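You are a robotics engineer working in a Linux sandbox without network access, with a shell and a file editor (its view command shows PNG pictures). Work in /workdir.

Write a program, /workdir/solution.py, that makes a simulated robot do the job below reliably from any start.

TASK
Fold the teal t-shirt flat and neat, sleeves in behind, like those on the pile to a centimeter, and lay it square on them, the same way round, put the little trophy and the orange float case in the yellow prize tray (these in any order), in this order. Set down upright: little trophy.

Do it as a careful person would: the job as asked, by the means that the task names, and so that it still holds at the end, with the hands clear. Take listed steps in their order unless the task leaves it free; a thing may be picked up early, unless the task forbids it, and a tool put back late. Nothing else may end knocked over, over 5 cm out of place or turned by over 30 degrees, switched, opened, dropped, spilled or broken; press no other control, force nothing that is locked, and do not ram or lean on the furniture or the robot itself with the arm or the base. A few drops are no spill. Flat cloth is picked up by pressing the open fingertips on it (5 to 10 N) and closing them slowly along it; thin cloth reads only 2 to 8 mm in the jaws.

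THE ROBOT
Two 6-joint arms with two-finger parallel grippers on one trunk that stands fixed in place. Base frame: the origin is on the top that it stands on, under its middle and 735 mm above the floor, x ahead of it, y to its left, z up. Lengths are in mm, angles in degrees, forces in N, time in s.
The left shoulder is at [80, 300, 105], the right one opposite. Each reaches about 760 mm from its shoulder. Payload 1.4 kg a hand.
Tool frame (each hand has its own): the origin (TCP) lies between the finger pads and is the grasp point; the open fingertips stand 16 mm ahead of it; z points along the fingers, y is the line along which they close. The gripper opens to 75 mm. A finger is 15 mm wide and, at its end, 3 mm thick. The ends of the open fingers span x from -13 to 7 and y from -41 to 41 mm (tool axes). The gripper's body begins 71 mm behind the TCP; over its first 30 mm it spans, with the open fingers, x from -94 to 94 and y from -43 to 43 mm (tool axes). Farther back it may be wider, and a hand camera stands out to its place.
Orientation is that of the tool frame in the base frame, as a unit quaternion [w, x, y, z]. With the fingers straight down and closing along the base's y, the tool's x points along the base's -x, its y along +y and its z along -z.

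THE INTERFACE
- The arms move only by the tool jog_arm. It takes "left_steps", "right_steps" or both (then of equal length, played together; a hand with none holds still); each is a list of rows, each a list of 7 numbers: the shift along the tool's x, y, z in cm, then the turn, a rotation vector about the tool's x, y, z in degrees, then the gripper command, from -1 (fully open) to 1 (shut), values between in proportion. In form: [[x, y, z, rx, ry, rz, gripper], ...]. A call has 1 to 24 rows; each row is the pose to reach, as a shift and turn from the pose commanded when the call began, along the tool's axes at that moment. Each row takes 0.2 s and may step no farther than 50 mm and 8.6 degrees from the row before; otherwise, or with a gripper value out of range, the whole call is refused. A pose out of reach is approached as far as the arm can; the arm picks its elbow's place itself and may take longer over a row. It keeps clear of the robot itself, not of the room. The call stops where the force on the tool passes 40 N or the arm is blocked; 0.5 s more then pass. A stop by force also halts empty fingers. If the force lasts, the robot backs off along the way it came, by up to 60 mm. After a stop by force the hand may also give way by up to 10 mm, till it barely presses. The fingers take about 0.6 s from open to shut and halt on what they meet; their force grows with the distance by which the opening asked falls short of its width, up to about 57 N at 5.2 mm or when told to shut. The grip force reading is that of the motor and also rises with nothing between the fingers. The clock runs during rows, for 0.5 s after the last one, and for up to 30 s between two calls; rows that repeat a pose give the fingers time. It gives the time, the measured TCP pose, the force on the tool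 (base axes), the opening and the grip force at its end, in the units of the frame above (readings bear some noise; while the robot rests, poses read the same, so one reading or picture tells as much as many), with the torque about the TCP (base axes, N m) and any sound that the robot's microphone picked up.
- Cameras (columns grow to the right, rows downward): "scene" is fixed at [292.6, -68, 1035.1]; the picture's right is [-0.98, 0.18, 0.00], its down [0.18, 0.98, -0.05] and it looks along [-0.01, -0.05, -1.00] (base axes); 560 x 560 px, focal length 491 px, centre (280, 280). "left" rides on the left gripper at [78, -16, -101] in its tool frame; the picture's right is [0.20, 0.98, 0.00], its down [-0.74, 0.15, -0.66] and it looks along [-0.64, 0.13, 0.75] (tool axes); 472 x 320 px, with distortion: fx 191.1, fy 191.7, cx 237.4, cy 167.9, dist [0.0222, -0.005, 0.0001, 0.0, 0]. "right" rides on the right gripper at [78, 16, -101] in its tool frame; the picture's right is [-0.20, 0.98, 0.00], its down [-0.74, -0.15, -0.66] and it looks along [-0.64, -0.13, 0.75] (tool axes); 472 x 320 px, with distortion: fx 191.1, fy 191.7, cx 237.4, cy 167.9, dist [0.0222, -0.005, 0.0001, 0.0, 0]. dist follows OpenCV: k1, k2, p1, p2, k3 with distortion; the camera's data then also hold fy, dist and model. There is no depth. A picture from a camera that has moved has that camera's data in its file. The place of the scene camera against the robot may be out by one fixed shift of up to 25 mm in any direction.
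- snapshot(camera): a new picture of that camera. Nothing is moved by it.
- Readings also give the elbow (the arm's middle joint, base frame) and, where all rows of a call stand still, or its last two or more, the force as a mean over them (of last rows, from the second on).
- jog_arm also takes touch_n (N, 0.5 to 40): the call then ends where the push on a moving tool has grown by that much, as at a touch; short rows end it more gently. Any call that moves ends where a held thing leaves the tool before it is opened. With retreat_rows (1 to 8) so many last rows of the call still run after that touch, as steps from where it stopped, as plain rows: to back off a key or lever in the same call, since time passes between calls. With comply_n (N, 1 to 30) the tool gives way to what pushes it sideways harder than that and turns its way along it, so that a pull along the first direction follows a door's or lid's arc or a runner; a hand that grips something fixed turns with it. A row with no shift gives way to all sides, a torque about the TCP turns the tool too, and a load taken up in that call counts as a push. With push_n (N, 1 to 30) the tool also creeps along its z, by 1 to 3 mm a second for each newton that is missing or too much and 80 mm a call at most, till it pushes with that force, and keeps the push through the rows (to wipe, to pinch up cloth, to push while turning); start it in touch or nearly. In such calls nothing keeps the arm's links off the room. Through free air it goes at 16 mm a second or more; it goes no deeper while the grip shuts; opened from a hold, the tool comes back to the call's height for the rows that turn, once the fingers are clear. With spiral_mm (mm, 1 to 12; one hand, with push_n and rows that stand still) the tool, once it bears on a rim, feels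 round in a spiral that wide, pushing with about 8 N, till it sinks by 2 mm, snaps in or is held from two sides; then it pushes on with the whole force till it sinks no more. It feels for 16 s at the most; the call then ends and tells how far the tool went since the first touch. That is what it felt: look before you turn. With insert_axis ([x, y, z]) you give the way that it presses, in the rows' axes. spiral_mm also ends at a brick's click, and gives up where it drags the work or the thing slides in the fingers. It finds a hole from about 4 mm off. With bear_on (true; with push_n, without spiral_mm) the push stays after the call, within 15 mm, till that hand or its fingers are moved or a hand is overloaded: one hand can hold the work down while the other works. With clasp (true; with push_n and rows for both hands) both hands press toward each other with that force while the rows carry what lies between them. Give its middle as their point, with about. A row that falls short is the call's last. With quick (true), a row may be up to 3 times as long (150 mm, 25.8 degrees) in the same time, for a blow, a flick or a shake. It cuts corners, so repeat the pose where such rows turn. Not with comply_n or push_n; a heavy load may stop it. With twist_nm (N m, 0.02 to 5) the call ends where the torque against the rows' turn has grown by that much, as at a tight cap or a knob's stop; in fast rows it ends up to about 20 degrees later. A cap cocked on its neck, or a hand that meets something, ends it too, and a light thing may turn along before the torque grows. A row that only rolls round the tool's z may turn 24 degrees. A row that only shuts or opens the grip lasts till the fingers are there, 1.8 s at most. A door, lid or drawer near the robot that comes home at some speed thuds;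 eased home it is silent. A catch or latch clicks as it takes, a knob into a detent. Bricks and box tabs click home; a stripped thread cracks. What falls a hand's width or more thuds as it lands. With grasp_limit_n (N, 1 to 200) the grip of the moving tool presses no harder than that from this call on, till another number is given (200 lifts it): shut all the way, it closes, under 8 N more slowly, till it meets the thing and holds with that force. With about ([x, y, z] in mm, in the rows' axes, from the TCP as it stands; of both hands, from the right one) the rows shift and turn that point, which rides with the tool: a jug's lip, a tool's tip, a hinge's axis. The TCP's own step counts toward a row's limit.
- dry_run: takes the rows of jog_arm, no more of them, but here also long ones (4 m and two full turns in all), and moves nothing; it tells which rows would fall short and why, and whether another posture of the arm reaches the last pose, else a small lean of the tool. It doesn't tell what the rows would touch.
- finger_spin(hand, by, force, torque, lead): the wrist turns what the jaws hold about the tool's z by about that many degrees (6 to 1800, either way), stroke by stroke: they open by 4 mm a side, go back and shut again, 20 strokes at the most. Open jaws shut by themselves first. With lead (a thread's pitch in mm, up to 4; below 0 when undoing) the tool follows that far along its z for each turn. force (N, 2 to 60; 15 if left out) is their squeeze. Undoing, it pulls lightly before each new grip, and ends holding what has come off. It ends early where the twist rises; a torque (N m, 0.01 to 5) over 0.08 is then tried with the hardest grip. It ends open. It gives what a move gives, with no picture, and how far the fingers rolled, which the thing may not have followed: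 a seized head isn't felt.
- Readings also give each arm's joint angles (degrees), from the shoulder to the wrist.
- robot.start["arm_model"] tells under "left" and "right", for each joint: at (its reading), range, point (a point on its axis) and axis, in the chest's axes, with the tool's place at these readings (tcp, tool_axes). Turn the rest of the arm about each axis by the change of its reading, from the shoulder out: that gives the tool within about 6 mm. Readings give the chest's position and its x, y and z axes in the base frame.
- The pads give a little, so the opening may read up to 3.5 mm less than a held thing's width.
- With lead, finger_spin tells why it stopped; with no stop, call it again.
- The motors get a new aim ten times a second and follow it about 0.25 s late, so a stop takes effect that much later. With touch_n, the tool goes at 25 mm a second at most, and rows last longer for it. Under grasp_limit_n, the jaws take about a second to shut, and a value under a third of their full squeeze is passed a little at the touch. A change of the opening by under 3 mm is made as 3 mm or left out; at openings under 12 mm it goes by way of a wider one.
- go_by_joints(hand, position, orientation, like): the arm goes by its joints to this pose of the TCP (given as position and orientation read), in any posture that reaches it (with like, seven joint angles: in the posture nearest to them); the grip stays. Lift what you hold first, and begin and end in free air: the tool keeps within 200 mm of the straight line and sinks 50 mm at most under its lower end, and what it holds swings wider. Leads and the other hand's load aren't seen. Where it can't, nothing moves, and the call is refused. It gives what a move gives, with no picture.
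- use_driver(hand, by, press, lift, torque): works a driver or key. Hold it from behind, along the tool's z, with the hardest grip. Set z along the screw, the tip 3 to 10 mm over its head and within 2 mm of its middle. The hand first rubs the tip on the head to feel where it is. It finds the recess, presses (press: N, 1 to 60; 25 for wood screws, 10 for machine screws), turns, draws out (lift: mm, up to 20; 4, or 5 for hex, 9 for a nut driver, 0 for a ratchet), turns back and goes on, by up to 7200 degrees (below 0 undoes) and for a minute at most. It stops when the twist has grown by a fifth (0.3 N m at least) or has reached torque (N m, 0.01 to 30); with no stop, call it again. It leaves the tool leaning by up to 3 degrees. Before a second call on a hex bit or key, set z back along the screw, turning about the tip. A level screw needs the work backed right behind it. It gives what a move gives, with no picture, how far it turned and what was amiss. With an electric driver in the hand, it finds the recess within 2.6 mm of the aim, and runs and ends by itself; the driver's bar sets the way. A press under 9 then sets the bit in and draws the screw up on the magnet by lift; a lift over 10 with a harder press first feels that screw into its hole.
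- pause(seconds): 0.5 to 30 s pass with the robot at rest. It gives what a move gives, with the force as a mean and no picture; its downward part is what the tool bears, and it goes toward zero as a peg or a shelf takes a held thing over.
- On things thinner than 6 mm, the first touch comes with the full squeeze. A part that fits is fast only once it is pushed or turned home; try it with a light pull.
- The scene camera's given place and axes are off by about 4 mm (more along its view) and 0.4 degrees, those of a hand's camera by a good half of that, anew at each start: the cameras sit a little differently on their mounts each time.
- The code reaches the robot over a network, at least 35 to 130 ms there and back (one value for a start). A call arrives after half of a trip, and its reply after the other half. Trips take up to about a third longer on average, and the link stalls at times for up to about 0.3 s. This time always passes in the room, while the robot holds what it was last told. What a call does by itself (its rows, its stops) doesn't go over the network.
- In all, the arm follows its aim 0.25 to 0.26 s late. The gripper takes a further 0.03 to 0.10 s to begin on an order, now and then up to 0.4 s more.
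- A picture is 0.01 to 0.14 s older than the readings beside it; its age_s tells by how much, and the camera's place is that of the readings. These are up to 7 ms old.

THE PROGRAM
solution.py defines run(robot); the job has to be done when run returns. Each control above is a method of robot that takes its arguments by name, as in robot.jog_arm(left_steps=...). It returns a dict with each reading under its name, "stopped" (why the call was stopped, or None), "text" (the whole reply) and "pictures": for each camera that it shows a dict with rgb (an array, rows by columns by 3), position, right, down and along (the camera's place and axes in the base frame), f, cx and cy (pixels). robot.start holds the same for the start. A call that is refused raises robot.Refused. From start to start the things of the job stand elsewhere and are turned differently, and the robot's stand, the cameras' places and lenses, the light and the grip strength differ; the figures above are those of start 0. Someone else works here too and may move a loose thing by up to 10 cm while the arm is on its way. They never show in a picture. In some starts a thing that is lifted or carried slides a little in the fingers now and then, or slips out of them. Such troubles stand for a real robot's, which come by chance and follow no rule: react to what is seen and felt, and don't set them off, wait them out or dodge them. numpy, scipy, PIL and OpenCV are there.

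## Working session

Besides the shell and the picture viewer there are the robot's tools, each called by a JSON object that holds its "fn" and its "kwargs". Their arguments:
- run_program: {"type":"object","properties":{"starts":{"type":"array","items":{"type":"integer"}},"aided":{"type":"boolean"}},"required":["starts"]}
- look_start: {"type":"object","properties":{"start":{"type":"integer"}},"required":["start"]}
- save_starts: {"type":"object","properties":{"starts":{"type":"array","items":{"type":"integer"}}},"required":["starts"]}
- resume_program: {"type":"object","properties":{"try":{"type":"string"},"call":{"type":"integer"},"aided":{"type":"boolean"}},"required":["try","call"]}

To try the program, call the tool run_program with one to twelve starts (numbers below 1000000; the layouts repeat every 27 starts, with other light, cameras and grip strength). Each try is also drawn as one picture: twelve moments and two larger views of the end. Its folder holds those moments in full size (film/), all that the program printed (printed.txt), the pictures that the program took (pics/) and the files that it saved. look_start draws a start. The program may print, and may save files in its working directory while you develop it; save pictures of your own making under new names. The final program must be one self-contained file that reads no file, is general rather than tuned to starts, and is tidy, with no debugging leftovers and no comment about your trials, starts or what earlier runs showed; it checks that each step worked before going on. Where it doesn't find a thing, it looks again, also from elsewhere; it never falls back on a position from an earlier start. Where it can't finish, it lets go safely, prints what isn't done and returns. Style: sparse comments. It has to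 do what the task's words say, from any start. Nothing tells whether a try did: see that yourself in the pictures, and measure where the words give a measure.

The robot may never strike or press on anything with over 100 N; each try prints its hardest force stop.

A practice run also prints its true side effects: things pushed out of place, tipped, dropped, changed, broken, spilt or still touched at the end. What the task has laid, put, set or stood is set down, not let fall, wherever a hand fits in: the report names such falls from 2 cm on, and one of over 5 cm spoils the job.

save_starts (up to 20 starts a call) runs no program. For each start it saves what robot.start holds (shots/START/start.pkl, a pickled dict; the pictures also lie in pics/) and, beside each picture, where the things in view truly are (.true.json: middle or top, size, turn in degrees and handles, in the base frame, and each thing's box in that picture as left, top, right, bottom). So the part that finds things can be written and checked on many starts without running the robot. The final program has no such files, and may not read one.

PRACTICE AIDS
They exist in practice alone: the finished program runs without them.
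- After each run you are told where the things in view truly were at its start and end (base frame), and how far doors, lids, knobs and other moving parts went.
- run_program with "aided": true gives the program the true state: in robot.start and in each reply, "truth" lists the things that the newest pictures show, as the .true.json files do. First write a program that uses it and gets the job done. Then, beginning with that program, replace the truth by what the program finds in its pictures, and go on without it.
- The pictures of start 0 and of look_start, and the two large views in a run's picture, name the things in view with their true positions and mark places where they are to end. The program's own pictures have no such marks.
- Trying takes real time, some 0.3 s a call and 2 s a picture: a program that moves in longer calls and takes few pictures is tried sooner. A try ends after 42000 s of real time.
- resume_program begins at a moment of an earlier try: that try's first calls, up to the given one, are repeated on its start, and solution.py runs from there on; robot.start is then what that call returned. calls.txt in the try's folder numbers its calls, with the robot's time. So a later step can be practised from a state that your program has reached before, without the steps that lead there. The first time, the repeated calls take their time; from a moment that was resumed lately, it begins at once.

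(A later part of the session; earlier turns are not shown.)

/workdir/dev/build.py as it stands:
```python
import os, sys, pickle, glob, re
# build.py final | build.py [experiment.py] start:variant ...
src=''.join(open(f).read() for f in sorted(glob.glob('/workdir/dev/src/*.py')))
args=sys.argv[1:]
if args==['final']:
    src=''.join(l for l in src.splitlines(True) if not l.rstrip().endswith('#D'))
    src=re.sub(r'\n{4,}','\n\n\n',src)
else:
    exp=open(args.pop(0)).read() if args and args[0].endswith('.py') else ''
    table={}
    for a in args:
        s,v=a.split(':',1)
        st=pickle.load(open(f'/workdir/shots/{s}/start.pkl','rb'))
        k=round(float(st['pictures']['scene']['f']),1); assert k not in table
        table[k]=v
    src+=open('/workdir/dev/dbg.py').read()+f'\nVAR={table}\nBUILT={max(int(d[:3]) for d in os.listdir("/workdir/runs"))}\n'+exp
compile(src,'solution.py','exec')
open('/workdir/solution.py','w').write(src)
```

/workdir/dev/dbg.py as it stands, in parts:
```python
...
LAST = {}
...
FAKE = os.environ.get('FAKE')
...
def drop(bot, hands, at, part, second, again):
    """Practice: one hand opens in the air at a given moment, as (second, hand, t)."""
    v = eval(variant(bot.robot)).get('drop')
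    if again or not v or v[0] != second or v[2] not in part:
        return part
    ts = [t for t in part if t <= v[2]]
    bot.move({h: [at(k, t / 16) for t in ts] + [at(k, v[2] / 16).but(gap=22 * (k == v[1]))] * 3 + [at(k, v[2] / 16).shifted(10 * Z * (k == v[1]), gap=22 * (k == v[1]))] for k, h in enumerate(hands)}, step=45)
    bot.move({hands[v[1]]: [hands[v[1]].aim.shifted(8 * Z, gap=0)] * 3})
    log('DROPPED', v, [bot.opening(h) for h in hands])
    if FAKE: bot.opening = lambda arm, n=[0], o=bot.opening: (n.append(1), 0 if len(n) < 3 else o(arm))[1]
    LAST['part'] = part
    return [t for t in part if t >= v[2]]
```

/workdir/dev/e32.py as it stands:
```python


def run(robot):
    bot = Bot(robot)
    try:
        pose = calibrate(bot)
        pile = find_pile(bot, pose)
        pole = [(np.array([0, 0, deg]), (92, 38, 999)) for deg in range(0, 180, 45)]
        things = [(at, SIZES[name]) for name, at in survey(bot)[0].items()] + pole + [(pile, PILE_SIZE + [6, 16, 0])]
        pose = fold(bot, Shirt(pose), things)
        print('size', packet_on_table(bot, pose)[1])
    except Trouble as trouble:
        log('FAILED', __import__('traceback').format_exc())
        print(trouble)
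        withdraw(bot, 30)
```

```bash
cd /workdir; python3 - <<'E'
p='/workdir/dev/dbg.py'; s=open(p).read()
s=s.replace("    if FAKE: bot.opening = lambda arm, n=[0], o=bot.opening: (n.append(1), 0 if len(n) < 3 else o(arm))[1]\n","    if FAKE: LAST['lost'] = True\n")
s+='''

_holding = holding
def holding(bot, arms):
    return not LAST.pop('lost', False) and _holding(bot, arms)
'''
open(p,'w').write(s)
E
cat > /tmp/b.sh <<'E'
python3 dev/build.py dev/e32.py "200:{'drop':(0,1,1)}" "201:{'drop':(1,1,1)}" "202:{'drop':(0,0,1)}" "203:{'drop':(1,0,4)}" "204:{'drop':(0,0,4)}" "206:{'drop':(0,1,7)}" "207:{'drop':(1,0,8)}" "208:{'drop':(0,0,12)}" "209:{'drop':(1,1,12)}" "210:{'drop':(1,1,5)}"
E
sh /tmp/b.sh; timeout 500 python3 dev/fake.py 200 207 2>&1 | grep -E "DROP|LOST|edge_pinch|calls|FAILED|Error|grips"
```

```text
[8] edge_pinch [nan nan nan nan nan]
[8] edge_pinch [nan nan nan nan nan]
[9] grips [239.4 141.8] ends [-38.4  45.2]
[9] DROPPED (0, 1, 1) [3.5, 3.5]
[9] LOST range(0, 6)
[10] edge_pinch [-30.7 -34.9 -39.4 -44.3 -48.5]
[10] edge_pinch [nan nan nan nan nan]
[11] grips [203.6 141.8] ends [-2.6 45.2]
[14] edge_pinch [nan nan nan nan nan]
[14] edge_pinch [nan nan nan nan nan]
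[15] grips [239.5 141.9] ends [-44.5  37.1]
[16] corners [ 9. 91.] [  9. -91.] grips [28.1 73.4] [ 28.4 -74.9] middle 0.0
[10] edge_pinch [nan nan nan nan nan]
[10] edge_pinch [nan nan nan nan nan]
[11] grips [239.4 141.9] ends [-38.4  45.1]
[13] edge_pinch [nan nan nan nan nan]
[13] edge_pinch [nan nan nan nan nan]
[14] grips [239.4 141.8] ends [-44.4  37.2]
[14] DROPPED (1, 0, 8) [3.5, 3.5]
[14] LOST range(6, 11)
[15] edge_pinch [nan nan nan nan nan]
[15] edge_pinch [nan nan nan nan nan]
[15] grips [239.4 141.8] ends [-44.4  37.2]
[16] corners [ 9. 91.] [  9. -91.] grips [28.  73.4] [ 28.4 -74.9] middle 0.0
200 calls 125 t 205
207 calls 121 t 204
```

{"fn": "run_program", "kwargs": {"starts": [200,201,202,203,204,206,207,208,209,210,1006], "aided": true}}

```text
start 200: the program ran to its end; ended at 194 s after 180 calls; force stops 0; side effects: none; picture: runs/068_start200/film.png
truly, at the start (base frame, mm): teal t-shirt middle [338.0, -19.0, 2.0], its own corners (two of the hem, then the upper outer ends) [[568.0, 149.0, 2.0], [571.0, -184.0, 2.0], [226.0, -272.0, 3.0], [221.0, 232.0, 3.0]], the middle of its top edge [135.0, -21.0, 2.0], 100% lying open; little trophy middle [404.0, -265.0, 26.0], turned 91.0 degrees; derby tray top [329.0, -350.0, 4.0], turned 88.0 degrees; orange float case middle [528.0, -273.0, 11.0], turned -147.0 degrees; folded teal t-shirt middle [409.0, 376.0, 31.0], turned 77.0 degrees; folded teal t-shirt middle [411.0, 375.0, 10.0], turned 74.0 degrees; yellow prize tray middle [329.0, -350.0, 14.0], turned 88.0 degrees; spoon case middle [392.0, 557.0, 8.0], turned 82.0 degrees; jig case middle [482.0, 560.0, 8.0], turned 96.0 degrees; flat box left side middle [399.0, 641.0, 2.0], turned to 0.0 degrees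 (shut 90.0, open 0.0); flat box left front ear middle [495.0, 641.0, 2.0], turned to -0.0 degrees (shut 90.0, open 0.0)
truly, at the end (base frame, mm): teal t-shirt middle [458.0, 60.0, 13.0], its own corners (two of the hem, then the upper outer ends) [[528.0, 82.0, 10.0], [534.0, 41.0, 10.0], [457.0, 88.0, 8.0], [487.0, 28.0, 14.0]], the middle of its top edge [577.0, 62.0, 2.0], 29% lying open; little trophy middle [404.0, -265.0, 26.0], turned 91.0 degrees; derby tray top [329.0, -350.0, 4.0], turned 88.0 degrees; orange float case middle [528.0, -273.0, 11.0], turned -147.0 degrees; sinker tin middle [302.0, 555.0, 8.0], turned 90.0 degrees; flat box left lid wing middle [213.0, 651.0, 2.0], turned to 0.0 degrees (shut 90.0, open 0.0); yellow prize tray middle [329.0, -350.0, 14.0], turned 88.0 degrees; flat box left back ear middle [305.0, 641.0, 2.0], turned to 0.0 degrees (shut 90.0, open 0.0); folded teal t-shirt middle [409.0, 376.0, 31.0], turned 77.0 degrees; folded teal t-shirt middle [411.0, 375.0, 10.0], turned 74.0 degrees; flat box left side middle [399.0, 641.0, 2.0], turned to 0.0 degrees (shut 90.0, open 0.0); box leaflet middle [3.0, 755.0, 133.0], turned 90.0 degrees; flat box lid middle [215.0, 755.0, 2.0], turned to -0.0 degrees (shut 90.0, open 0.0); flat box lid flap middle [131.0, 755.0, 2.0], turned to 0.0 degrees (shut 90.0, open 0.0); flat box back wall middle [304.0, 755.0, 2.0], turned to -0.0 degrees (shut 90.0, open 0.0); flat box middle [399.0, 755.0, 2.0], turned 90.0 degrees
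truly, parts that move: flat box left side turns from 90 (shut) to 0 (open) degrees: 0 at the start, 0 to 0 on the way, 0 at the end; flat box left front ear turns from 90 (shut) to 0 (open) degrees: -0 at the start, -0 to -0 on the way, -0 at the end; flat box left lid wing turns from 90 (shut) to 0 (open) degrees: 0 at the start, 0 to 0 on the way, 0 at the end; flat box lid turns from 90 (shut) to 0 (open) degrees: -0 at the start, -0 to -0 on the way, -0 at the end; flat box lid flap turns from 90 (shut) to 0 (open) degrees: 0 at the start, 0 to 0 on the way, 0 at the end; flat box right lid wing turns from 90 (shut) to 0 (open) degrees: 0 at the start, 0 to 0 on the way, 0 at the end; flat box left back ear turns from 90 (shut) to 0 (open) degrees: 0 at the start, 0 to 0 on the way, 0 at the end; flat box back wall turns from 90 (shut) to 0 (open) degrees: -0 at the start, -0 to -0 on the way, -0 at the end
size [233.3 183.5]

start 201: the program ran to its end; ended at 172 s after 167 calls; force stops 0; side effects: none; picture: runs/068_start201/film.png
truly, at the start (base frame, mm): teal t-shirt middle [344.0, -117.0, 2.0], its own corners (two of the hem, then the upper outer ends) [[572.0, 54.0, 2.0], [579.0, -279.0, 2.0], [234.0, -372.0, 3.0], [224.0, 133.0, 3.0]], the middle of its top edge [141.0, -121.0, 2.0], 100% lying open; little trophy middle [511.0, -324.0, 26.0], turned -59.0 degrees; derby tray top [312.0, -472.0, 4.0], turned 95.0 degrees; orange float case middle [525.0, -456.0, 11.0], turned 95.0 degrees; folded teal t-shirt middle [352.0, 287.0, 31.0], turned 96.0 degrees; folded teal t-shirt middle [352.0, 280.0, 10.0], turned 94.0 degrees; spoon case middle [392.0, 457.0, 8.0], turned 82.0 degrees; sinker tin middle [302.0, 455.0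, 8.0], turned 90.0 degrees; jig case middle [482.0, 460.0, 8.0], turned 96.0 degrees; yellow prize tray middle [312.0, -472.0, 14.0], turned 95.0 degrees; flat box left side middle [399.0, 541.0, 2.0], turned to 0.0 degrees (shut 90.0, open 0.0); flat box left back ear middle [305.0, 541.0, 2.0], turned to 0.0 degrees (shut 90.0, open 0.0); flat box left front ear middle [495.0, 541.0, 2.0], turned to -0.0 degrees (shut 90.0, open 0.0); flat box middle [399.0, 655.0, 2.0], turned 90.0 degrees; flat box front wall middle [493.0, 655.0, 2.0], turned to -0.0 degrees (shut 90.0, open 0.0); flat box wall top middle [519.0, 655.0, 2.0], turned to -0.0 degrees (shut 90.0, open 0.0)
truly, at the end (base frame, mm): teal t-shirt middle [457.0, 51.0, 13.0], its own corners (two of the hem, then the upper outer ends) [[526.0, 76.0, 9.0], [527.0, 39.0, 8.0], [470.0, 85.0, 13.0], [507.0, 15.0, 14.0]], the middle of its top edge [580.0, 51.0, 2.0], 29% lying open; little trophy middle [511.0, -324.0, 26.0], turned -59.0 degrees; derby tray top [312.0, -472.0, 4.0], turned 95.0 degrees; orange float case middle [525.0, -456.0, 11.0], turned 95.0 degrees; flat box left lid wing middle [213.0, 551.0, 2.0], turned to 0.0 degrees (shut 90.0, open 0.0); yellow prize tray middle [312.0, -472.0, 14.0], turned 95.0 degrees; sinker tin middle [302.0, 455.0, 8.0], turned 90.0 degrees; flat box left back ear middle [305.0, 541.0, 2.0], turned to 0.0 degrees (shut 90.0, open 0.0); box leaflet middle [3.0, 655.0, 133.0], turned 90.0 degrees; flat box lid middle [215.0, 655.0, 2.0], turned to -0.0 degrees (shut 90.0, open 0.0); flat box lid flap middle [131.0, 655.0, 2.0], turned to 0.0 degrees (shut 90.0, open 0.0); flat box back wall middle [304.0, 655.0, 2.0], turned to -0.0 degrees (shut 90.0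, open 0.0); flat box left side middle [399.0, 541.0, 2.0], turned to 0.0 degrees (shut 90.0, open 0.0); folded teal t-shirt middle [352.0, 287.0, 31.0], turned 96.0 degrees; folded teal t-shirt middle [352.0, 280.0, 10.0], turned 94.0 degrees; flat box middle [399.0, 655.0, 2.0], turned 90.0 degrees
truly, parts that move: flat box left side turns from 90 (shut) to 0 (open) degrees: 0 at the start, 0 to 0 on the way, 0 at the end; flat box left back ear turns from 90 (shut) to 0 (open) degrees: 0 at the start, 0 to 0 on the way, 0 at the end; flat box left front ear turns from 90 (shut) to 0 (open) degrees: -0 at the start, -0 to -0 on the way, -0 at the end; flat box front wall turns from 90 (shut) to 0 (open) degrees: -0 at the start, -0 to -0 on the way, -0 at the end; flat box wall top turns from 90 (shut) to 0 (open) degrees: -0 at the start, -0 to -0 on the way, -0 at the end; flat box left lid wing turns from 90 (shut) to 0 (open) degrees: 0 at the start, 0 to 0 on the way, 0 at the end; flat box lid turns from 90 (shut) to 0 (open) degrees: -0 at the start, -0 to -0 on the way, -0 at the end; flat box back wall turns from 90 (shut) to 0 (open) degrees: -0 at the start, -0 to -0 on the way, -0 at the end
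size [233.5 189.2]

start 202: the program ran to its end; ended at 191 s after 165 calls; force stops 0; side effects: none; picture: runs/068_start202/film.png
truly, at the start (base frame, mm): teal t-shirt middle [353.0, -114.0, 2.0], its own corners (two of the hem, then the upper outer ends) [[583.0, 54.0, 2.0], [586.0, -278.0, 2.0], [240.0, -367.0, 3.0], [236.0, 137.0, 3.0]], the middle of its top edge [150.0, -116.0, 2.0], 100% lying open; little trophy middle [445.0, -415.0, 26.0], turned 154.0 degrees; derby tray top [265.0, -459.0, 4.0], turned 89.0 degrees; orange float case middle [520.0, -470.0, 11.0], turned -55.0 degrees; folded teal t-shirt middle [383.0, 281.0, 31.0], turned 84.0 degrees; folded teal t-shirt middle [385.0, 283.0, 10.0], turned 82.0 degrees; sinker tin middle [352.0, 455.0, 8.0], turned 90.0 degrees; spoon case middle [442.0, 457.0, 8.0], turned 82.0 degrees; yellow prize tray middle [265.0, -459.0, 14.0], turned 89.0 degrees; jig case middle [532.0, 460.0, 8.0], turned 96.0 degrees; flat box left back ear middle [355.0, 541.0, 2.0], turned to 0.0 degrees (shut 90.0, open 0.0); flat box left side middle [449.0, 541.0, 2.0], turned to 0.0 degrees (shut 90.0, open 0.0); flat box left front ear middle [545.0, 541.0, 2.0], turned to -0.0 degrees (shut 90.0, open 0.0); flat box back wall middle [354.0, 655.0, 2.0], turned to -0.0 degrees (shut 90.0, open 0.0); flat box middle [449.0, 655.0, 2.0], turned 90.0 degrees; flat box front wall middle [543.0, 655.0, 2.0], turned to -0.0 degrees (shut 90.0, open 0.0)
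truly, at the end (base frame, mm): teal t-shirt middle [463.0, 61.0, 13.0], its own corners (two of the hem, then the upper outer ends) [[538.0, 96.0, 9.0], [549.0, 51.0, 10.0], [466.0, 87.0, 5.0], [493.0, 28.0, 15.0]], the middle of its top edge [581.0, 70.0, 2.0], 28% lying open; little trophy middle [445.0, -415.0, 26.0], turned 154.0 degrees; derby tray top [265.0, -459.0, 4.0], turned 89.0 degrees; orange float case middle [520.0, -470.0, 11.0], turned -55.0 degrees; yellow prize tray middle [265.0, -459.0, 14.0], turned 89.0 degrees; flat box left lid wing middle [263.0, 551.0, 2.0], turned to 0.0 degrees (shut 90.0, open 0.0); box leaflet middle [53.0, 655.0, 133.0], turned 90.0 degrees; flat box lid flap middle [181.0, 655.0, 2.0], turned to 0.0 degrees (shut 90.0, open 0.0); flat box left back ear middle [355.0, 541.0, 2.0], turned to 0.0 degrees (shut 90.0, open 0.0); flat box lid middle [265.0, 655.0, 2.0], turned to -0.0 degrees (shut 90.0, open 0.0); flat box back wall middle [354.0, 655.0, 2.0], turned to -0.0 degrees (shut 90.0, open 0.0); spoon case middle [442.0, 457.0, 8.0], turned 82.0 degrees; folded teal t-shirt middle [383.0, 281.0, 31.0], turned 84.0 degrees; folded teal t-shirt middle [385.0, 283.0, 10.0], turned 82.0 degrees; flat box right lid wing middle [263.0, 759.0, 2.0], turned to 0.0 degrees (shut 90.0, open 0.0); jig case middle [532.0, 460.0, 8.0], turned 96.0 degrees
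truly, parts that move: flat box left back ear turns from 90 (shut) to 0 (open) degrees: 0 at the start, 0 to 0 on the way, 0 at the end; flat box left side turns from 90 (shut) to 0 (open) degrees: 0 at the start, 0 to 0 on the way, 0 at the end; flat box left front ear turns from 90 (shut) to 0 (open) degrees: -0 at the start, -0 to -0 on the way, -0 at the end; flat box back wall turns from 90 (shut) to 0 (open) degrees: -0 at the start, -0 to -0 on the way, -0 at the end; flat box front wall turns from 90 (shut) to 0 (open) degrees: -0 at the start, -0 to -0 on the way, -0 at the end; flat box left lid wing turns from 90 (shut) to 0 (open) degrees: 0 at the start, 0 to 0 on the way, 0 at the end; flat box lid flap turns from 90 (shut) to 0 (open) degrees: 0 at the start, 0 to 0 on the way, 0 at the end; flat box lid turns from 90 (shut) to 0 (open) degrees: -0 at the start, -0 to -0 on the way, -0 at the end
size [230.7 186.5]

start 203: the program ran to its end; ended at 186 s after 176 calls; force stops 0; side effects: none; picture: runs/068_start203/film.png
truly, at the start (base frame, mm): teal t-shirt middle [382.0, -64.0, 2.0], its own corners (two of the hem, then the upper outer ends) [[615.0, 101.0, 2.0], [612.0, -232.0, 2.0], [265.0, -315.0, 3.0], [269.0, 189.0, 3.0]], the middle of its top edge [179.0, -62.0, 2.0], 100% lying open; little trophy middle [369.0, -313.0, 26.0], turned -45.0 degrees; derby tray top [239.0, -419.0, 4.0], turned 85.0 degrees; orange float case middle [508.0, -315.0, 11.0], turned -89.0 degrees; folded teal t-shirt middle [345.0, 338.0, 31.0], turned 94.0 degrees; folded teal t-shirt middle [344.0, 333.0, 10.0], turned 92.0 degrees; yellow prize tray middle [239.0, -419.0, 14.0], turned 85.0 degrees; spoon case middle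 [392.0, 507.0, 8.0], turned 82.0 degrees; sinker tin middle [302.0, 505.0, 8.0], turned 90.0 degrees; jig case middle [482.0, 510.0, 8.0], turned 96.0 degrees; flat box left side middle [399.0, 591.0, 2.0], turned to 0.0 degrees (shut 90.0, open 0.0); flat box left front ear middle [495.0, 591.0, 2.0], turned to -0.0 degrees (shut 90.0, open 0.0); flat box middle [399.0, 705.0, 2.0], turned 90.0 degrees; flat box front wall middle [493.0, 705.0, 2.0], turned to -0.0 degrees (shut 90.0, open 0.0); flat box wall top middle [519.0, 705.0, 2.0], turned to -0.0 degrees (shut 90.0, open 0.0); flat box inner wall middle [544.0, 705.0, 2.0], turned to 0.0 degrees (shut 90.0, open 0.0)
truly, at the end (base frame, mm): teal t-shirt middle [473.0, 30.0, 14.0], its own corners (two of the hem, then the upper outer ends) [[548.0, 46.0, 11.0], [548.0, -2.0, 9.0], [518.0, 45.0, 26.0], [501.0, -10.0, 21.0]], the middle of its top edge [583.0, 22.0, 2.0], 28% lying open; little trophy middle [369.0, -313.0, 26.0], turned -45.0 degrees; derby tray top [239.0, -419.0, 4.0], turned 85.0 degrees; orange float case middle [508.0, -315.0, 11.0], turned -89.0 degrees; yellow prize tray middle [239.0, -419.0, 14.0], turned 85.0 degrees; sinker tin middle [302.0, 505.0, 8.0], turned 90.0 degrees; flat box left lid wing middle [213.0, 601.0, 2.0], turned to 0.0 degrees (shut 90.0, open 0.0); flat box left back ear middle [305.0, 591.0, 2.0], turned to 0.0 degrees (shut 90.0, open 0.0); folded teal t-shirt middle [345.0, 338.0, 31.0], turned 94.0 degrees; folded teal t-shirt middle [344.0, 333.0, 10.0], turned 92.0 degrees; flat box left side middle [399.0, 591.0, 2.0], turned to 0.0 degrees (shut 90.0, open 0.0); flat box back wall middle [304.0, 705.0, 2.0], turned to -0.0 degrees (shut 90.0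, open 0.0); flat box middle [399.0, 705.0, 2.0], turned 90.0 degrees
truly, parts that move: flat box left side turns from 90 (shut) to 0 (open) degrees: 0 at the start, 0 to 0 on the way, 0 at the end; flat box left front ear turns from 90 (shut) to 0 (open) degrees: -0 at the start, -0 to -0 on the way, -0 at the end; flat box front wall turns from 90 (shut) to 0 (open) degrees: -0 at the start, -0 to -0 on the way, -0 at the end; flat box wall top turns from 90 (shut) to 0 (open) degrees: -0 at the start, -0 to -0 on the way, -0 at the end; flat box inner wall turns from 90 (shut) to 0 (open) degrees: 0 at the start, 0 to 0 on the way, 0 at the end; flat box left lid wing turns from 90 (shut) to 0 (open) degrees: 0 at the start, 0 to 0 on the way, 0 at the end; flat box left back ear turns from 90 (shut) to 0 (open) degrees: 0 at the start, 0 to 0 on the way, 0 at the end; flat box lid turns from 90 (shut) to 0 (open) degrees: -0 at the start, -0 to -0 on the way, -0 at the end
size [226.9 188.5]

start 204: the program ran to its end; ended at 178 s after 164 calls; force stops 0; side effects: none; picture: runs/068_start204/film.png
truly, at the start (base frame, mm): teal t-shirt middle [314.0, -121.0, 2.0], its own corners (two of the hem, then the upper outer ends) [[545.0, 46.0, 2.0], [546.0, -287.0, 2.0], [200.0, -373.0, 4.0], [199.0, 131.0, 3.0]], the middle of its top edge [111.0, -121.0, 2.0], 100% lying open; little trophy middle [478.0, -362.0, 26.0], turned 72.0 degrees; derby tray top [196.0, -431.0, 4.0], turned 87.0 degrees; orange float case middle [377.0, -485.0, 11.0], turned -107.0 degrees; folded teal t-shirt middle [396.0, 266.0, 31.0], turned 106.0 degrees; folded teal t-shirt middle [397.0, 258.0, 10.0], turned 104.0 degrees; jig case middle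 [432.0, 460.0, 8.0], turned 96.0 degrees; spoon case middle [342.0, 457.0, 8.0], turned 82.0 degrees; yellow prize tray middle [196.0, -431.0, 14.0], turned 87.0 degrees; sinker tin middle [252.0, 455.0, 8.0], turned 90.0 degrees; flat box left side middle [349.0, 541.0, 2.0], turned to 0.0 degrees (shut 90.0, open 0.0); flat box left front ear middle [445.0, 541.0, 2.0], turned to -0.0 degrees (shut 90.0, open 0.0); flat box front wall middle [443.0, 655.0, 2.0], turned to -0.0 degrees (shut 90.0, open 0.0); flat box middle [349.0, 655.0, 2.0], turned 90.0 degrees; flat box wall top middle [469.0, 655.0, 2.0], turned to -0.0 degrees (shut 90.0, open 0.0); flat box inner wall middle [494.0, 655.0, 2.0], turned to 0.0 degrees (shut 90.0, open 0.0)
truly, at the end (base frame, mm): teal t-shirt middle [471.0, 34.0, 14.0], its own corners (two of the hem, then the upper outer ends) [[546.0, 61.0, 11.0], [553.0, 20.0, 11.0], [460.0, 55.0, 9.0], [503.0, 8.0, 27.0]], the middle of its top edge [582.0, 27.0, -11.0], 27% lying open; little trophy middle [478.0, -362.0, 26.0], turned 72.0 degrees; derby tray top [196.0, -431.0, 4.0], turned 87.0 degrees; orange float case middle [377.0, -485.0, 11.0], turned -107.0 degrees; yellow prize tray middle [196.0, -431.0, 14.0], turned 87.0 degrees; sinker tin middle [252.0, 455.0, 8.0], turned 90.0 degrees; flat box left lid wing middle [163.0, 551.0, 2.0], turned to 0.0 degrees (shut 90.0, open 0.0); flat box left back ear middle [255.0, 541.0, 2.0], turned to 0.0 degrees (shut 90.0, open 0.0); spoon case middle [342.0, 457.0, 8.0], turned 82.0 degrees; flat box lid middle [165.0, 655.0, 2.0], turned to -0.0 degrees (shut 90.0, open 0.0); flat box left side middle [349.0, 541.0, 2.0], turned to 0.0 degrees (shut 90.0, open 0.0); flat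 box back wall middle [254.0, 655.0, 2.0], turned to -0.0 degrees (shut 90.0, open 0.0); box leaflet middle [-47.0, 655.0, 133.0], turned 90.0 degrees; flat box middle [349.0, 655.0, 2.0], turned 90.0 degrees; folded teal t-shirt middle [396.0, 266.0, 31.0], turned 106.0 degrees; flat box front wall middle [443.0, 655.0, 2.0], turned to -0.0 degrees (shut 90.0, open 0.0)
truly, parts that move: flat box left side turns from 90 (shut) to 0 (open) degrees: 0 at the start, 0 to 0 on the way, 0 at the end; flat box left front ear turns from 90 (shut) to 0 (open) degrees: -0 at the start, -0 to -0 on the way, -0 at the end; flat box front wall turns from 90 (shut) to 0 (open) degrees: -0 at the start, -0 to -0 on the way, -0 at the end; flat box wall top turns from 90 (shut) to 0 (open) degrees: -0 at the start, -0 to -0 on the way, -0 at the end; flat box inner wall turns from 90 (shut) to 0 (open) degrees: 0 at the start, 0 to 0 on the way, 0 at the end; flat box lid turns from 90 (shut) to 0 (open) degrees: -0 at the start, -0 to -0 on the way, -0 at the end; flat box left lid wing turns from 90 (shut) to 0 (open) degrees: 0 at the start, 0 to 0 on the way, 0 at the end; flat box left back ear turns from 90 (shut) to 0 (open) degrees: 0 at the start, 0 to 0 on the way, 0 at the end
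size [228.7 181.2]

start 206: the program ran to its end; ended at 197 s after 176 calls; force stops 0; side effects: none; picture: runs/068_start206/film.png
truly, at the start (base frame, mm): teal t-shirt middle [293.0, 34.0, 2.0], its own corners (two of the hem, then the upper outer ends) [[524.0, 201.0, 2.0], [524.0, -132.0, 2.0], [178.0, -218.0, 3.0], [178.0, 286.0, 3.0]], the middle of its top edge [90.0, 34.0, 2.0], 100% lying open; little trophy middle [392.0, -277.0, 26.0], turned 141.0 degrees; derby tray top [230.0, -303.0, 4.0], turned 98.0 degrees; orange float case middle [493.0, -213.0, 11.0], turned 75.0 degrees; folded teal t-shirt middle [398.0, 437.0, 31.0], turned 100.0 degrees; folded teal t-shirt middle [399.0, 427.0, 10.0], turned 98.0 degrees; yellow prize tray middle [230.0, -303.0, 14.0], turned 98.0 degrees; jig case middle [432.0, 610.0, 8.0], turned 96.0 degrees; flat box left front ear middle [445.0, 691.0, 2.0], turned to -0.0 degrees (shut 90.0, open 0.0)
truly, at the end (base frame, mm): teal t-shirt middle [458.0, -48.0, 15.0], its own corners (two of the hem, then the upper outer ends) [[540.0, -29.0, 4.0], [529.0, -68.0, 10.0], [489.0, -14.0, 26.0], [439.0, -51.0, 15.0]], the middle of its top edge [579.0, -43.0, 1.0], 28% lying open; little trophy middle [392.0, -277.0, 26.0], turned 141.0 degrees; derby tray top [230.0, -303.0, 4.0], turned 98.0 degrees; orange float case middle [493.0, -213.0, 11.0], turned 75.0 degrees; yellow prize tray middle [230.0, -303.0, 14.0], turned 98.0 degrees; folded teal t-shirt middle [398.0, 437.0, 31.0], turned 100.0 degrees; folded teal t-shirt middle [399.0, 427.0, 10.0], turned 98.0 degrees
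truly, parts that move: flat box left front ear turns from 90 (shut) to 0 (open) degrees: -0 at the start, -0 to -0 on the way, -0 at the end; flat box left lid wing turns from 90 (shut) to 0 (open) degrees: 0 at the start, 0 to 0 on the way, 0 at the end; flat box left back ear turns from 90 (shut) to 0 (open) degrees: 0 at the start, 0 to 0 on the way, 0 at the end; flat box left side turns from 90 (shut) to 0 (open) degrees: 0 at the start, 0 to 0 on the way, 0 at the end; flat box lid turns from 90 (shut) to 0 (open) degrees: -0 at the start, -0 to -0 on the way, -0 at the end; flat box back wall turns from 90 (shut) to 0 (open) degrees: -0 at the start, -0 to -0 on the way, -0 at the end; flat box lid flap turns from 90 (shut) to 0 (open) degrees: 0 at the start, 0 to 0 on the way, 0 at the end; flat box front wall turns from 90 (shut) to 0 (open) degrees: -0 at the start, -0 to -0 on the way, -0 at the end
size [228.8 188.2]

start 207: the program ran to its end; ended at 158 s after 150 calls; force stops 0; side effects: none; picture: runs/068_start207/film.png
truly, at the start (base frame, mm): teal t-shirt middle [306.0, -60.0, 2.0], its own corners (two of the hem, then the upper outer ends) [[537.0, 107.0, 2.0], [537.0, -226.0, 2.0], [191.0, -312.0, 3.0], [191.0, 192.0, 3.0]], the middle of its top edge [103.0, -60.0, 2.0], 100% lying open; little trophy middle [436.0, -314.0, 26.0], turned -127.0 degrees; derby tray top [242.0, -403.0, 4.0], turned 106.0 degrees; orange float case middle [496.0, -420.0, 11.0], turned 12.0 degrees; folded teal t-shirt middle [322.0, 330.0, 31.0], turned 101.0 degrees; folded teal t-shirt middle [322.0, 321.0, 10.0], turned 98.0 degrees; jig case middle [432.0, 510.0, 8.0], turned 96.0 degrees; spoon case middle [342.0, 507.0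, 8.0], turned 82.0 degrees; yellow prize tray middle [242.0, -403.0, 14.0], turned 106.0 degrees; flat box left front ear middle [445.0, 591.0, 2.0], turned to -0.0 degrees (shut 90.0, open 0.0); flat box left side middle [349.0, 591.0, 2.0], turned to 0.0 degrees (shut 90.0, open 0.0); flat box front wall middle [443.0, 705.0, 2.0], turned to -0.0 degrees (shut 90.0, open 0.0); flat box middle [349.0, 705.0, 2.0], turned 90.0 degrees; flat box wall top middle [469.0, 705.0, 2.0], turned to -0.0 degrees (shut 90.0, open 0.0); flat box inner wall middle [494.0, 705.0, 2.0], turned to 0.0 degrees (shut 90.0, open 0.0)
truly, at the end (base frame, mm): teal t-shirt middle [307.0, 17.0, 5.0], its own corners (two of the hem, then the upper outer ends) [[529.0, 72.0, 11.0], [538.0, -103.0, 8.0], [209.0, -37.0, 17.0], [200.0, -13.0, 12.0]], the middle of its top edge [105.0, 33.0, 2.0], 71% lying open; little trophy middle [436.0, -314.0, 26.0], turned -127.0 degrees; derby tray top [242.0, -403.0, 4.0], turned 106.0 degrees; orange float case middle [496.0, -420.0, 11.0], turned 12.0 degrees; yellow prize tray middle [242.0, -403.0, 14.0], turned 106.0 degrees; folded teal t-shirt middle [322.0, 330.0, 31.0], turned 101.0 degrees; folded teal t-shirt middle [322.0, 321.0, 10.0], turned 98.0 degrees
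truly, parts that move: flat box left front ear turns from 90 (shut) to 0 (open) degrees: -0 at the start, -0 to -0 on the way, -0 at the end; flat box left side turns from 90 (shut) to 0 (open) degrees: 0 at the start, 0 to 0 on the way, 0 at the end; flat box front wall turns from 90 (shut) to 0 (open) degrees: -0 at the start, -0 to -0 on the way, -0 at the end; flat box wall top turns from 90 (shut) to 0 (open) degrees: -0 at the start, -0 to -0 on the way, -0 at the end; flat box inner wall turns from 90 (shut) to 0 (open) degrees: 0 at the start, 0 to 0 on the way, 0 at the end; flat box left lid wing turns from 90 (shut) to 0 (open) degrees: 0 at the start, 0 to 0 on the way, 0 at the end; flat box lid turns from 90 (shut) to 0 (open) degrees: -0 at the start, -0 to -0 on the way, -0 at the end; flat box lid flap turns from 90 (shut) to 0 (open) degrees: 0 at the start, 0 to 0 on the way, 0 at the end
the cloth could not be pinched up

start 208: the program ran to its end; ended at 171 s after 158 calls; force stops 0; side effects: none; picture: runs/068_start208/film.png
truly, at the start (base frame, mm): teal t-shirt middle [406.0, 40.0, 2.0], its own corners (two of the hem, then the upper outer ends) [[637.0, 207.0, 2.0], [637.0, -126.0, 2.0], [291.0, -212.0, 3.0], [291.0, 292.0, 3.0]], the middle of its top edge [203.0, 40.0, 2.0], 100% lying open; little trophy middle [418.0, -235.0, 26.0], turned -44.0 degrees; derby tray top [295.0, -324.0, 4.0], turned 88.0 degrees; orange float case middle [537.0, -214.0, 11.0], turned 116.0 degrees; yellow prize tray middle [295.0, -324.0, 14.0], turned 88.0 degrees; folded teal t-shirt middle [418.0, 436.0, 31.0], turned 88.0 degrees; folded teal t-shirt middle [420.0, 435.0, 10.0], turned 86.0 degrees; spoon case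 middle [442.0, 607.0, 8.0], turned 82.0 degrees; jig case middle [532.0, 610.0, 8.0], turned 96.0 degrees; flat box left side middle [449.0, 691.0, 2.0], turned to 0.0 degrees (shut 90.0, open 0.0); flat box left front ear middle [545.0, 691.0, 2.0], turned to -0.0 degrees (shut 90.0, open 0.0)
truly, at the end (base frame, mm): teal t-shirt middle [465.0, -36.0, 15.0], its own corners (two of the hem, then the upper outer ends) [[561.0, -29.0, 12.0], [550.0, -66.0, 17.0], [477.0, -13.0, 22.0], [450.0, -60.0, 5.0]], the middle of its top edge [573.0, -20.0, 2.0], 28% lying open; little trophy middle [418.0, -235.0, 26.0], turned -44.0 degrees; derby tray top [295.0, -324.0, 4.0], turned 88.0 degrees; orange float case middle [537.0, -214.0, 11.0], turned 116.0 degrees; yellow prize tray middle [295.0, -324.0, 14.0], turned 88.0 degrees; folded teal t-shirt middle [418.0, 436.0, 31.0], turned 88.0 degrees; folded teal t-shirt middle [420.0, 435.0, 10.0], turned 86.0 degrees
truly, parts that move: flat box left side turns from 90 (shut) to 0 (open) degrees: 0 at the start, 0 to 0 on the way, 0 at the end; flat box left front ear turns from 90 (shut) to 0 (open) degrees: -0 at the start, -0 to -0 on the way, -0 at the end; flat box lid flap turns from 90 (shut) to 0 (open) degrees: 0 at the start, 0 to 0 on the way, 0 at the end; flat box lid turns from 90 (shut) to 0 (open) degrees: -0 at the start, -0 to -0 on the way, -0 at the end; flat box left back ear turns from 90 (shut) to 0 (open) degrees: 0 at the start, 0 to 0 on the way, 0 at the end; flat box left lid wing turns from 90 (shut) to 0 (open) degrees: 0 at the start, 0 to 0 on the way, 0 at the end; flat box back wall turns from 90 (shut) to 0 (open) degrees: -0 at the start, -0 to -0 on the way, -0 at the end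; flat box front wall turns from 90 (shut) to 0 (open) degrees: -0 at the start, -0 to -0 on the way, -0 at the end
size [222.9 193.4]

start 209: the program ran to its end; ended at 172 s after 163 calls; force stops 0; side effects: none; picture: runs/068_start209/film.png
truly, at the start (base frame, mm): teal t-shirt middle [369.0, 33.0, 2.0], its own corners (two of the hem, then the upper outer ends) [[597.0, 205.0, 2.0], [604.0, -128.0, 2.0], [260.0, -222.0, 3.0], [248.0, 283.0, 3.0]], the middle of its top edge [166.0, 28.0, 2.0], 100% lying open; little trophy middle [464.0, -251.0, 26.0], turned 54.0 degrees; derby tray top [350.0, -281.0, 4.0], turned 88.0 degrees; orange float case middle [537.0, -281.0, 11.0], turned -127.0 degrees; yellow prize tray middle [350.0, -281.0, 14.0], turned 88.0 degrees; folded teal t-shirt middle [514.0, 445.0, 31.0], turned 88.0 degrees; folded teal t-shirt middle [515.0, 444.0, 10.0], turned 85.0 degrees; spoon case middle [442.0, 607.0, 8.0], turned 82.0 degrees; jig case middle [532.0, 610.0, 8.0], turned 96.0 degrees; flat box left side middle [449.0, 691.0, 2.0], turned to 0.0 degrees (shut 90.0, open 0.0); flat box left front ear middle [545.0, 691.0, 2.0], turned to -0.0 degrees (shut 90.0, open 0.0)
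truly, at the end (base frame, mm): teal t-shirt middle [453.0, -24.0, 13.0], its own corners (two of the hem, then the upper outer ends) [[533.0, 36.0, 7.0], [526.0, -42.0, 8.0], [506.0, 30.0, 23.0], [447.0, -30.0, 12.0]], the middle of its top edge [572.0, -23.0, 2.0], 29% lying open; little trophy middle [464.0, -251.0, 26.0], turned 54.0 degrees; derby tray top [350.0, -281.0, 4.0], turned 88.0 degrees; orange float case middle [537.0, -281.0, 11.0], turned -127.0 degrees; yellow prize tray middle [350.0, -281.0, 14.0], turned 88.0 degrees; folded teal t-shirt middle [514.0, 445.0, 31.0], turned 88.0 degrees; folded teal t-shirt middle [515.0, 444.0, 10.0], turned 85.0 degrees
truly, parts that move: flat box left side turns from 90 (shut) to 0 (open) degrees: 0 at the start, 0 to 0 on the way, 0 at the end; flat box left front ear turns from 90 (shut) to 0 (open) degrees: -0 at the start, -0 to -0 on the way, -0 at the end; flat box left lid wing turns from 90 (shut) to 0 (open) degrees: 0 at the start, 0 to 0 on the way, 0 at the end; flat box left back ear turns from 90 (shut) to 0 (open) degrees: 0 at the start, 0 to 0 on the way, 0 at the end; flat box lid turns from 90 (shut) to 0 (open) degrees: -0 at the start, -0 to -0 on the way, -0 at the end; flat box back wall turns from 90 (shut) to 0 (open) degrees: -0 at the start, -0 to -0 on the way, -0 at the end; flat box lid flap turns from 90 (shut) to 0 (open) degrees: 0 at the start, 0 to 0 on the way, 0 at the end; flat box front wall turns from 90 (shut) to 0 (open) degrees: -0 at the start, -0 to -0 on the way, -0 at the end
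size [230.8 197.6]

start 210: the program ran to its end; ended at 187 s after 169 calls; force stops 0; side effects: none; picture: runs/068_start210/film.png
truly, at the start (base frame, mm): teal t-shirt middle [356.0, 40.0, 2.0], its own corners (two of the hem, then the upper outer ends) [[587.0, 207.0, 2.0], [587.0, -126.0, 2.0], [241.0, -212.0, 3.0], [241.0, 292.0, 3.0]], the middle of its top edge [153.0, 40.0, 2.0], 100% lying open; little trophy middle [449.0, -319.0, 26.0], turned 80.0 degrees; derby tray top [274.0, -295.0, 4.0], turned 70.0 degrees; orange float case middle [452.0, -225.0, 11.0], turned 92.0 degrees; folded teal t-shirt middle [431.0, 411.0, 31.0], turned 106.0 degrees; folded teal t-shirt middle [433.0, 402.0, 10.0], turned 103.0 degrees; yellow prize tray middle [274.0, -295.0, 14.0], turned 70.0 degrees; spoon case middle [392.0, 607.0, 8.0], turned 82.0 degrees; jig case middle [482.0, 610.0, 8.0], turned 96.0 degrees; flat box left side middle [399.0, 691.0, 2.0], turned to 0.0 degrees (shut 90.0, open 0.0); flat box left front ear middle [495.0, 691.0, 2.0], turned to -0.0 degrees (shut 90.0, open 0.0)
truly, at the end (base frame, mm): teal t-shirt middle [463.0, -54.0, 14.0], its own corners (two of the hem, then the upper outer ends) [[551.0, -25.0, 13.0], [546.0, -65.0, 11.0], [510.0, -14.0, 26.0], [449.0, -74.0, 14.0]], the middle of its top edge [579.0, -50.0, 2.0], 27% lying open; little trophy middle [449.0, -319.0, 26.0], turned 80.0 degrees; derby tray top [274.0, -295.0, 4.0], turned 70.0 degrees; orange float case middle [452.0, -225.0, 11.0], turned 92.0 degrees; yellow prize tray middle [274.0, -295.0, 14.0], turned 70.0 degrees; folded teal t-shirt middle [431.0, 411.0, 31.0], turned 106.0 degrees; folded teal t-shirt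 middle [433.0, 402.0, 10.0], turned 103.0 degrees
truly, parts that move: flat box left side turns from 90 (shut) to 0 (open) degrees: 0 at the start, 0 to 0 on the way, 0 at the end; flat box left front ear turns from 90 (shut) to 0 (open) degrees: -0 at the start, -0 to -0 on the way, -0 at the end; flat box lid flap turns from 90 (shut) to 0 (open) degrees: 0 at the start, 0 to 0 on the way, 0 at the end; flat box left back ear turns from 90 (shut) to 0 (open) degrees: 0 at the start, 0 to 0 on the way, 0 at the end; flat box back wall turns from 90 (shut) to 0 (open) degrees: -0 at the start, -0 to -0 on the way, -0 at the end; flat box left lid wing turns from 90 (shut) to 0 (open) degrees: 0 at the start, 0 to 0 on the way, 0 at the end; flat box lid turns from 90 (shut) to 0 (open) degrees: -0 at the start, -0 to -0 on the way, -0 at the end; flat box front wall turns from 90 (shut) to 0 (open) degrees: -0 at the start, -0 to -0 on the way, -0 at the end
size [229.1 187.9]

start 1006: the program ran to its end; ended at 157 s after 149 calls; force stops 0; side effects: none; picture: runs/068_start1006/film.png
truly, at the start (base frame, mm): teal t-shirt middle [406.0, -60.0, 2.0], its own corners (two of the hem, then the upper outer ends) [[637.0, 107.0, 2.0], [637.0, -226.0, 2.0], [291.0, -312.0, 3.0], [291.0, 192.0, 3.0]], the middle of its top edge [203.0, -60.0, 2.0], 100% lying open; little trophy middle [521.0, -291.0, 26.0], turned 59.0 degrees; derby tray top [376.0, -390.0, 4.0], turned 80.0 degrees; orange float case middle [518.0, -419.0, 11.0], turned 113.0 degrees; folded teal t-shirt middle [482.0, 328.0, 31.0], turned 68.0 degrees; folded teal t-shirt middle [484.0, 319.0, 10.0], turned 65.0 degrees; sinker tin middle [352.0, 505.0, 8.0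], turned 90.0 degrees; spoon case middle [442.0, 507.0, 8.0], turned 82.0 degrees; jig case middle [532.0, 510.0, 8.0], turned 96.0 degrees; yellow prize tray middle [376.0, -390.0, 14.0], turned 80.0 degrees; flat box left back ear middle [355.0, 591.0, 2.0], turned to 0.0 degrees (shut 90.0, open 0.0); flat box left side middle [449.0, 591.0, 2.0], turned to 0.0 degrees (shut 90.0, open 0.0); flat box left front ear middle [545.0, 591.0, 2.0], turned to -0.0 degrees (shut 90.0, open 0.0); flat box middle [449.0, 705.0, 2.0], turned 90.0 degrees; flat box front wall middle [543.0, 705.0, 2.0], turned to -0.0 degrees (shut 90.0, open 0.0)
truly, at the end (base frame, mm): teal t-shirt middle [455.0, 53.0, 13.0], its own corners (two of the hem, then the upper outer ends) [[526.0, 75.0, 10.0], [533.0, 38.0, 8.0], [469.0, 106.0, 9.0], [493.0, 23.0, 15.0]], the middle of its top edge [576.0, 55.0, 2.0], 28% lying open; little trophy middle [521.0, -291.0, 26.0], turned 59.0 degrees; derby tray top [376.0, -390.0, 4.0], turned 80.0 degrees; orange float case middle [518.0, -419.0, 11.0], turned 113.0 degrees; flat box left lid wing middle [263.0, 601.0, 2.0], turned to 0.0 degrees (shut 90.0, open 0.0); box leaflet middle [53.0, 705.0, 133.0], turned 90.0 degrees; flat box left back ear middle [355.0, 591.0, 2.0], turned to 0.0 degrees (shut 90.0, open 0.0); yellow prize tray middle [376.0, -390.0, 14.0], turned 80.0 degrees; flat box lid flap middle [181.0, 705.0, 2.0], turned to 0.0 degrees (shut 90.0, open 0.0); flat box lid middle [265.0, 705.0, 2.0], turned to -0.0 degrees (shut 90.0, open 0.0); flat box back wall middle [354.0, 705.0, 2.0], turned to -0.0 degrees (shut 90.0, open 0.0); folded teal t-shirt middle [482.0, 328.0, 31.0], turned 68.0 degrees; folded teal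 t-shirt middle [484.0, 319.0, 10.0], turned 65.0 degrees; flat box right lid wing middle [263.0, 809.0, 2.0], turned to 0.0 degrees (shut 90.0, open 0.0); flat box right back ear middle [355.0, 819.0, 2.0], turned to 0.0 degrees (shut 90.0, open 0.0)
truly, parts that move: flat box left back ear turns from 90 (shut) to 0 (open) degrees: 0 at the start, 0 to 0 on the way, 0 at the end; flat box left side turns from 90 (shut) to 0 (open) degrees: 0 at the start, 0 to 0 on the way, 0 at the end; flat box left front ear turns from 90 (shut) to 0 (open) degrees: -0 at the start, -0 to -0 on the way, -0 at the end; flat box front wall turns from 90 (shut) to 0 (open) degrees: -0 at the start, -0 to -0 on the way, -0 at the end; flat box left lid wing turns from 90 (shut) to 0 (open) degrees: 0 at the start, 0 to 0 on the way, 0 at the end; flat box lid flap turns from 90 (shut) to 0 (open) degrees: 0 at the start, 0 to 0 on the way, 0 at the end; flat box lid turns from 90 (shut) to 0 (open) degrees: -0 at the start, -0 to -0 on the way, -0 at the end; flat box back wall turns from 90 (shut) to 0 (open) degrees: -0 at the start, -0 to -0 on the way, -0 at the end
size [232.3 182.2]
```

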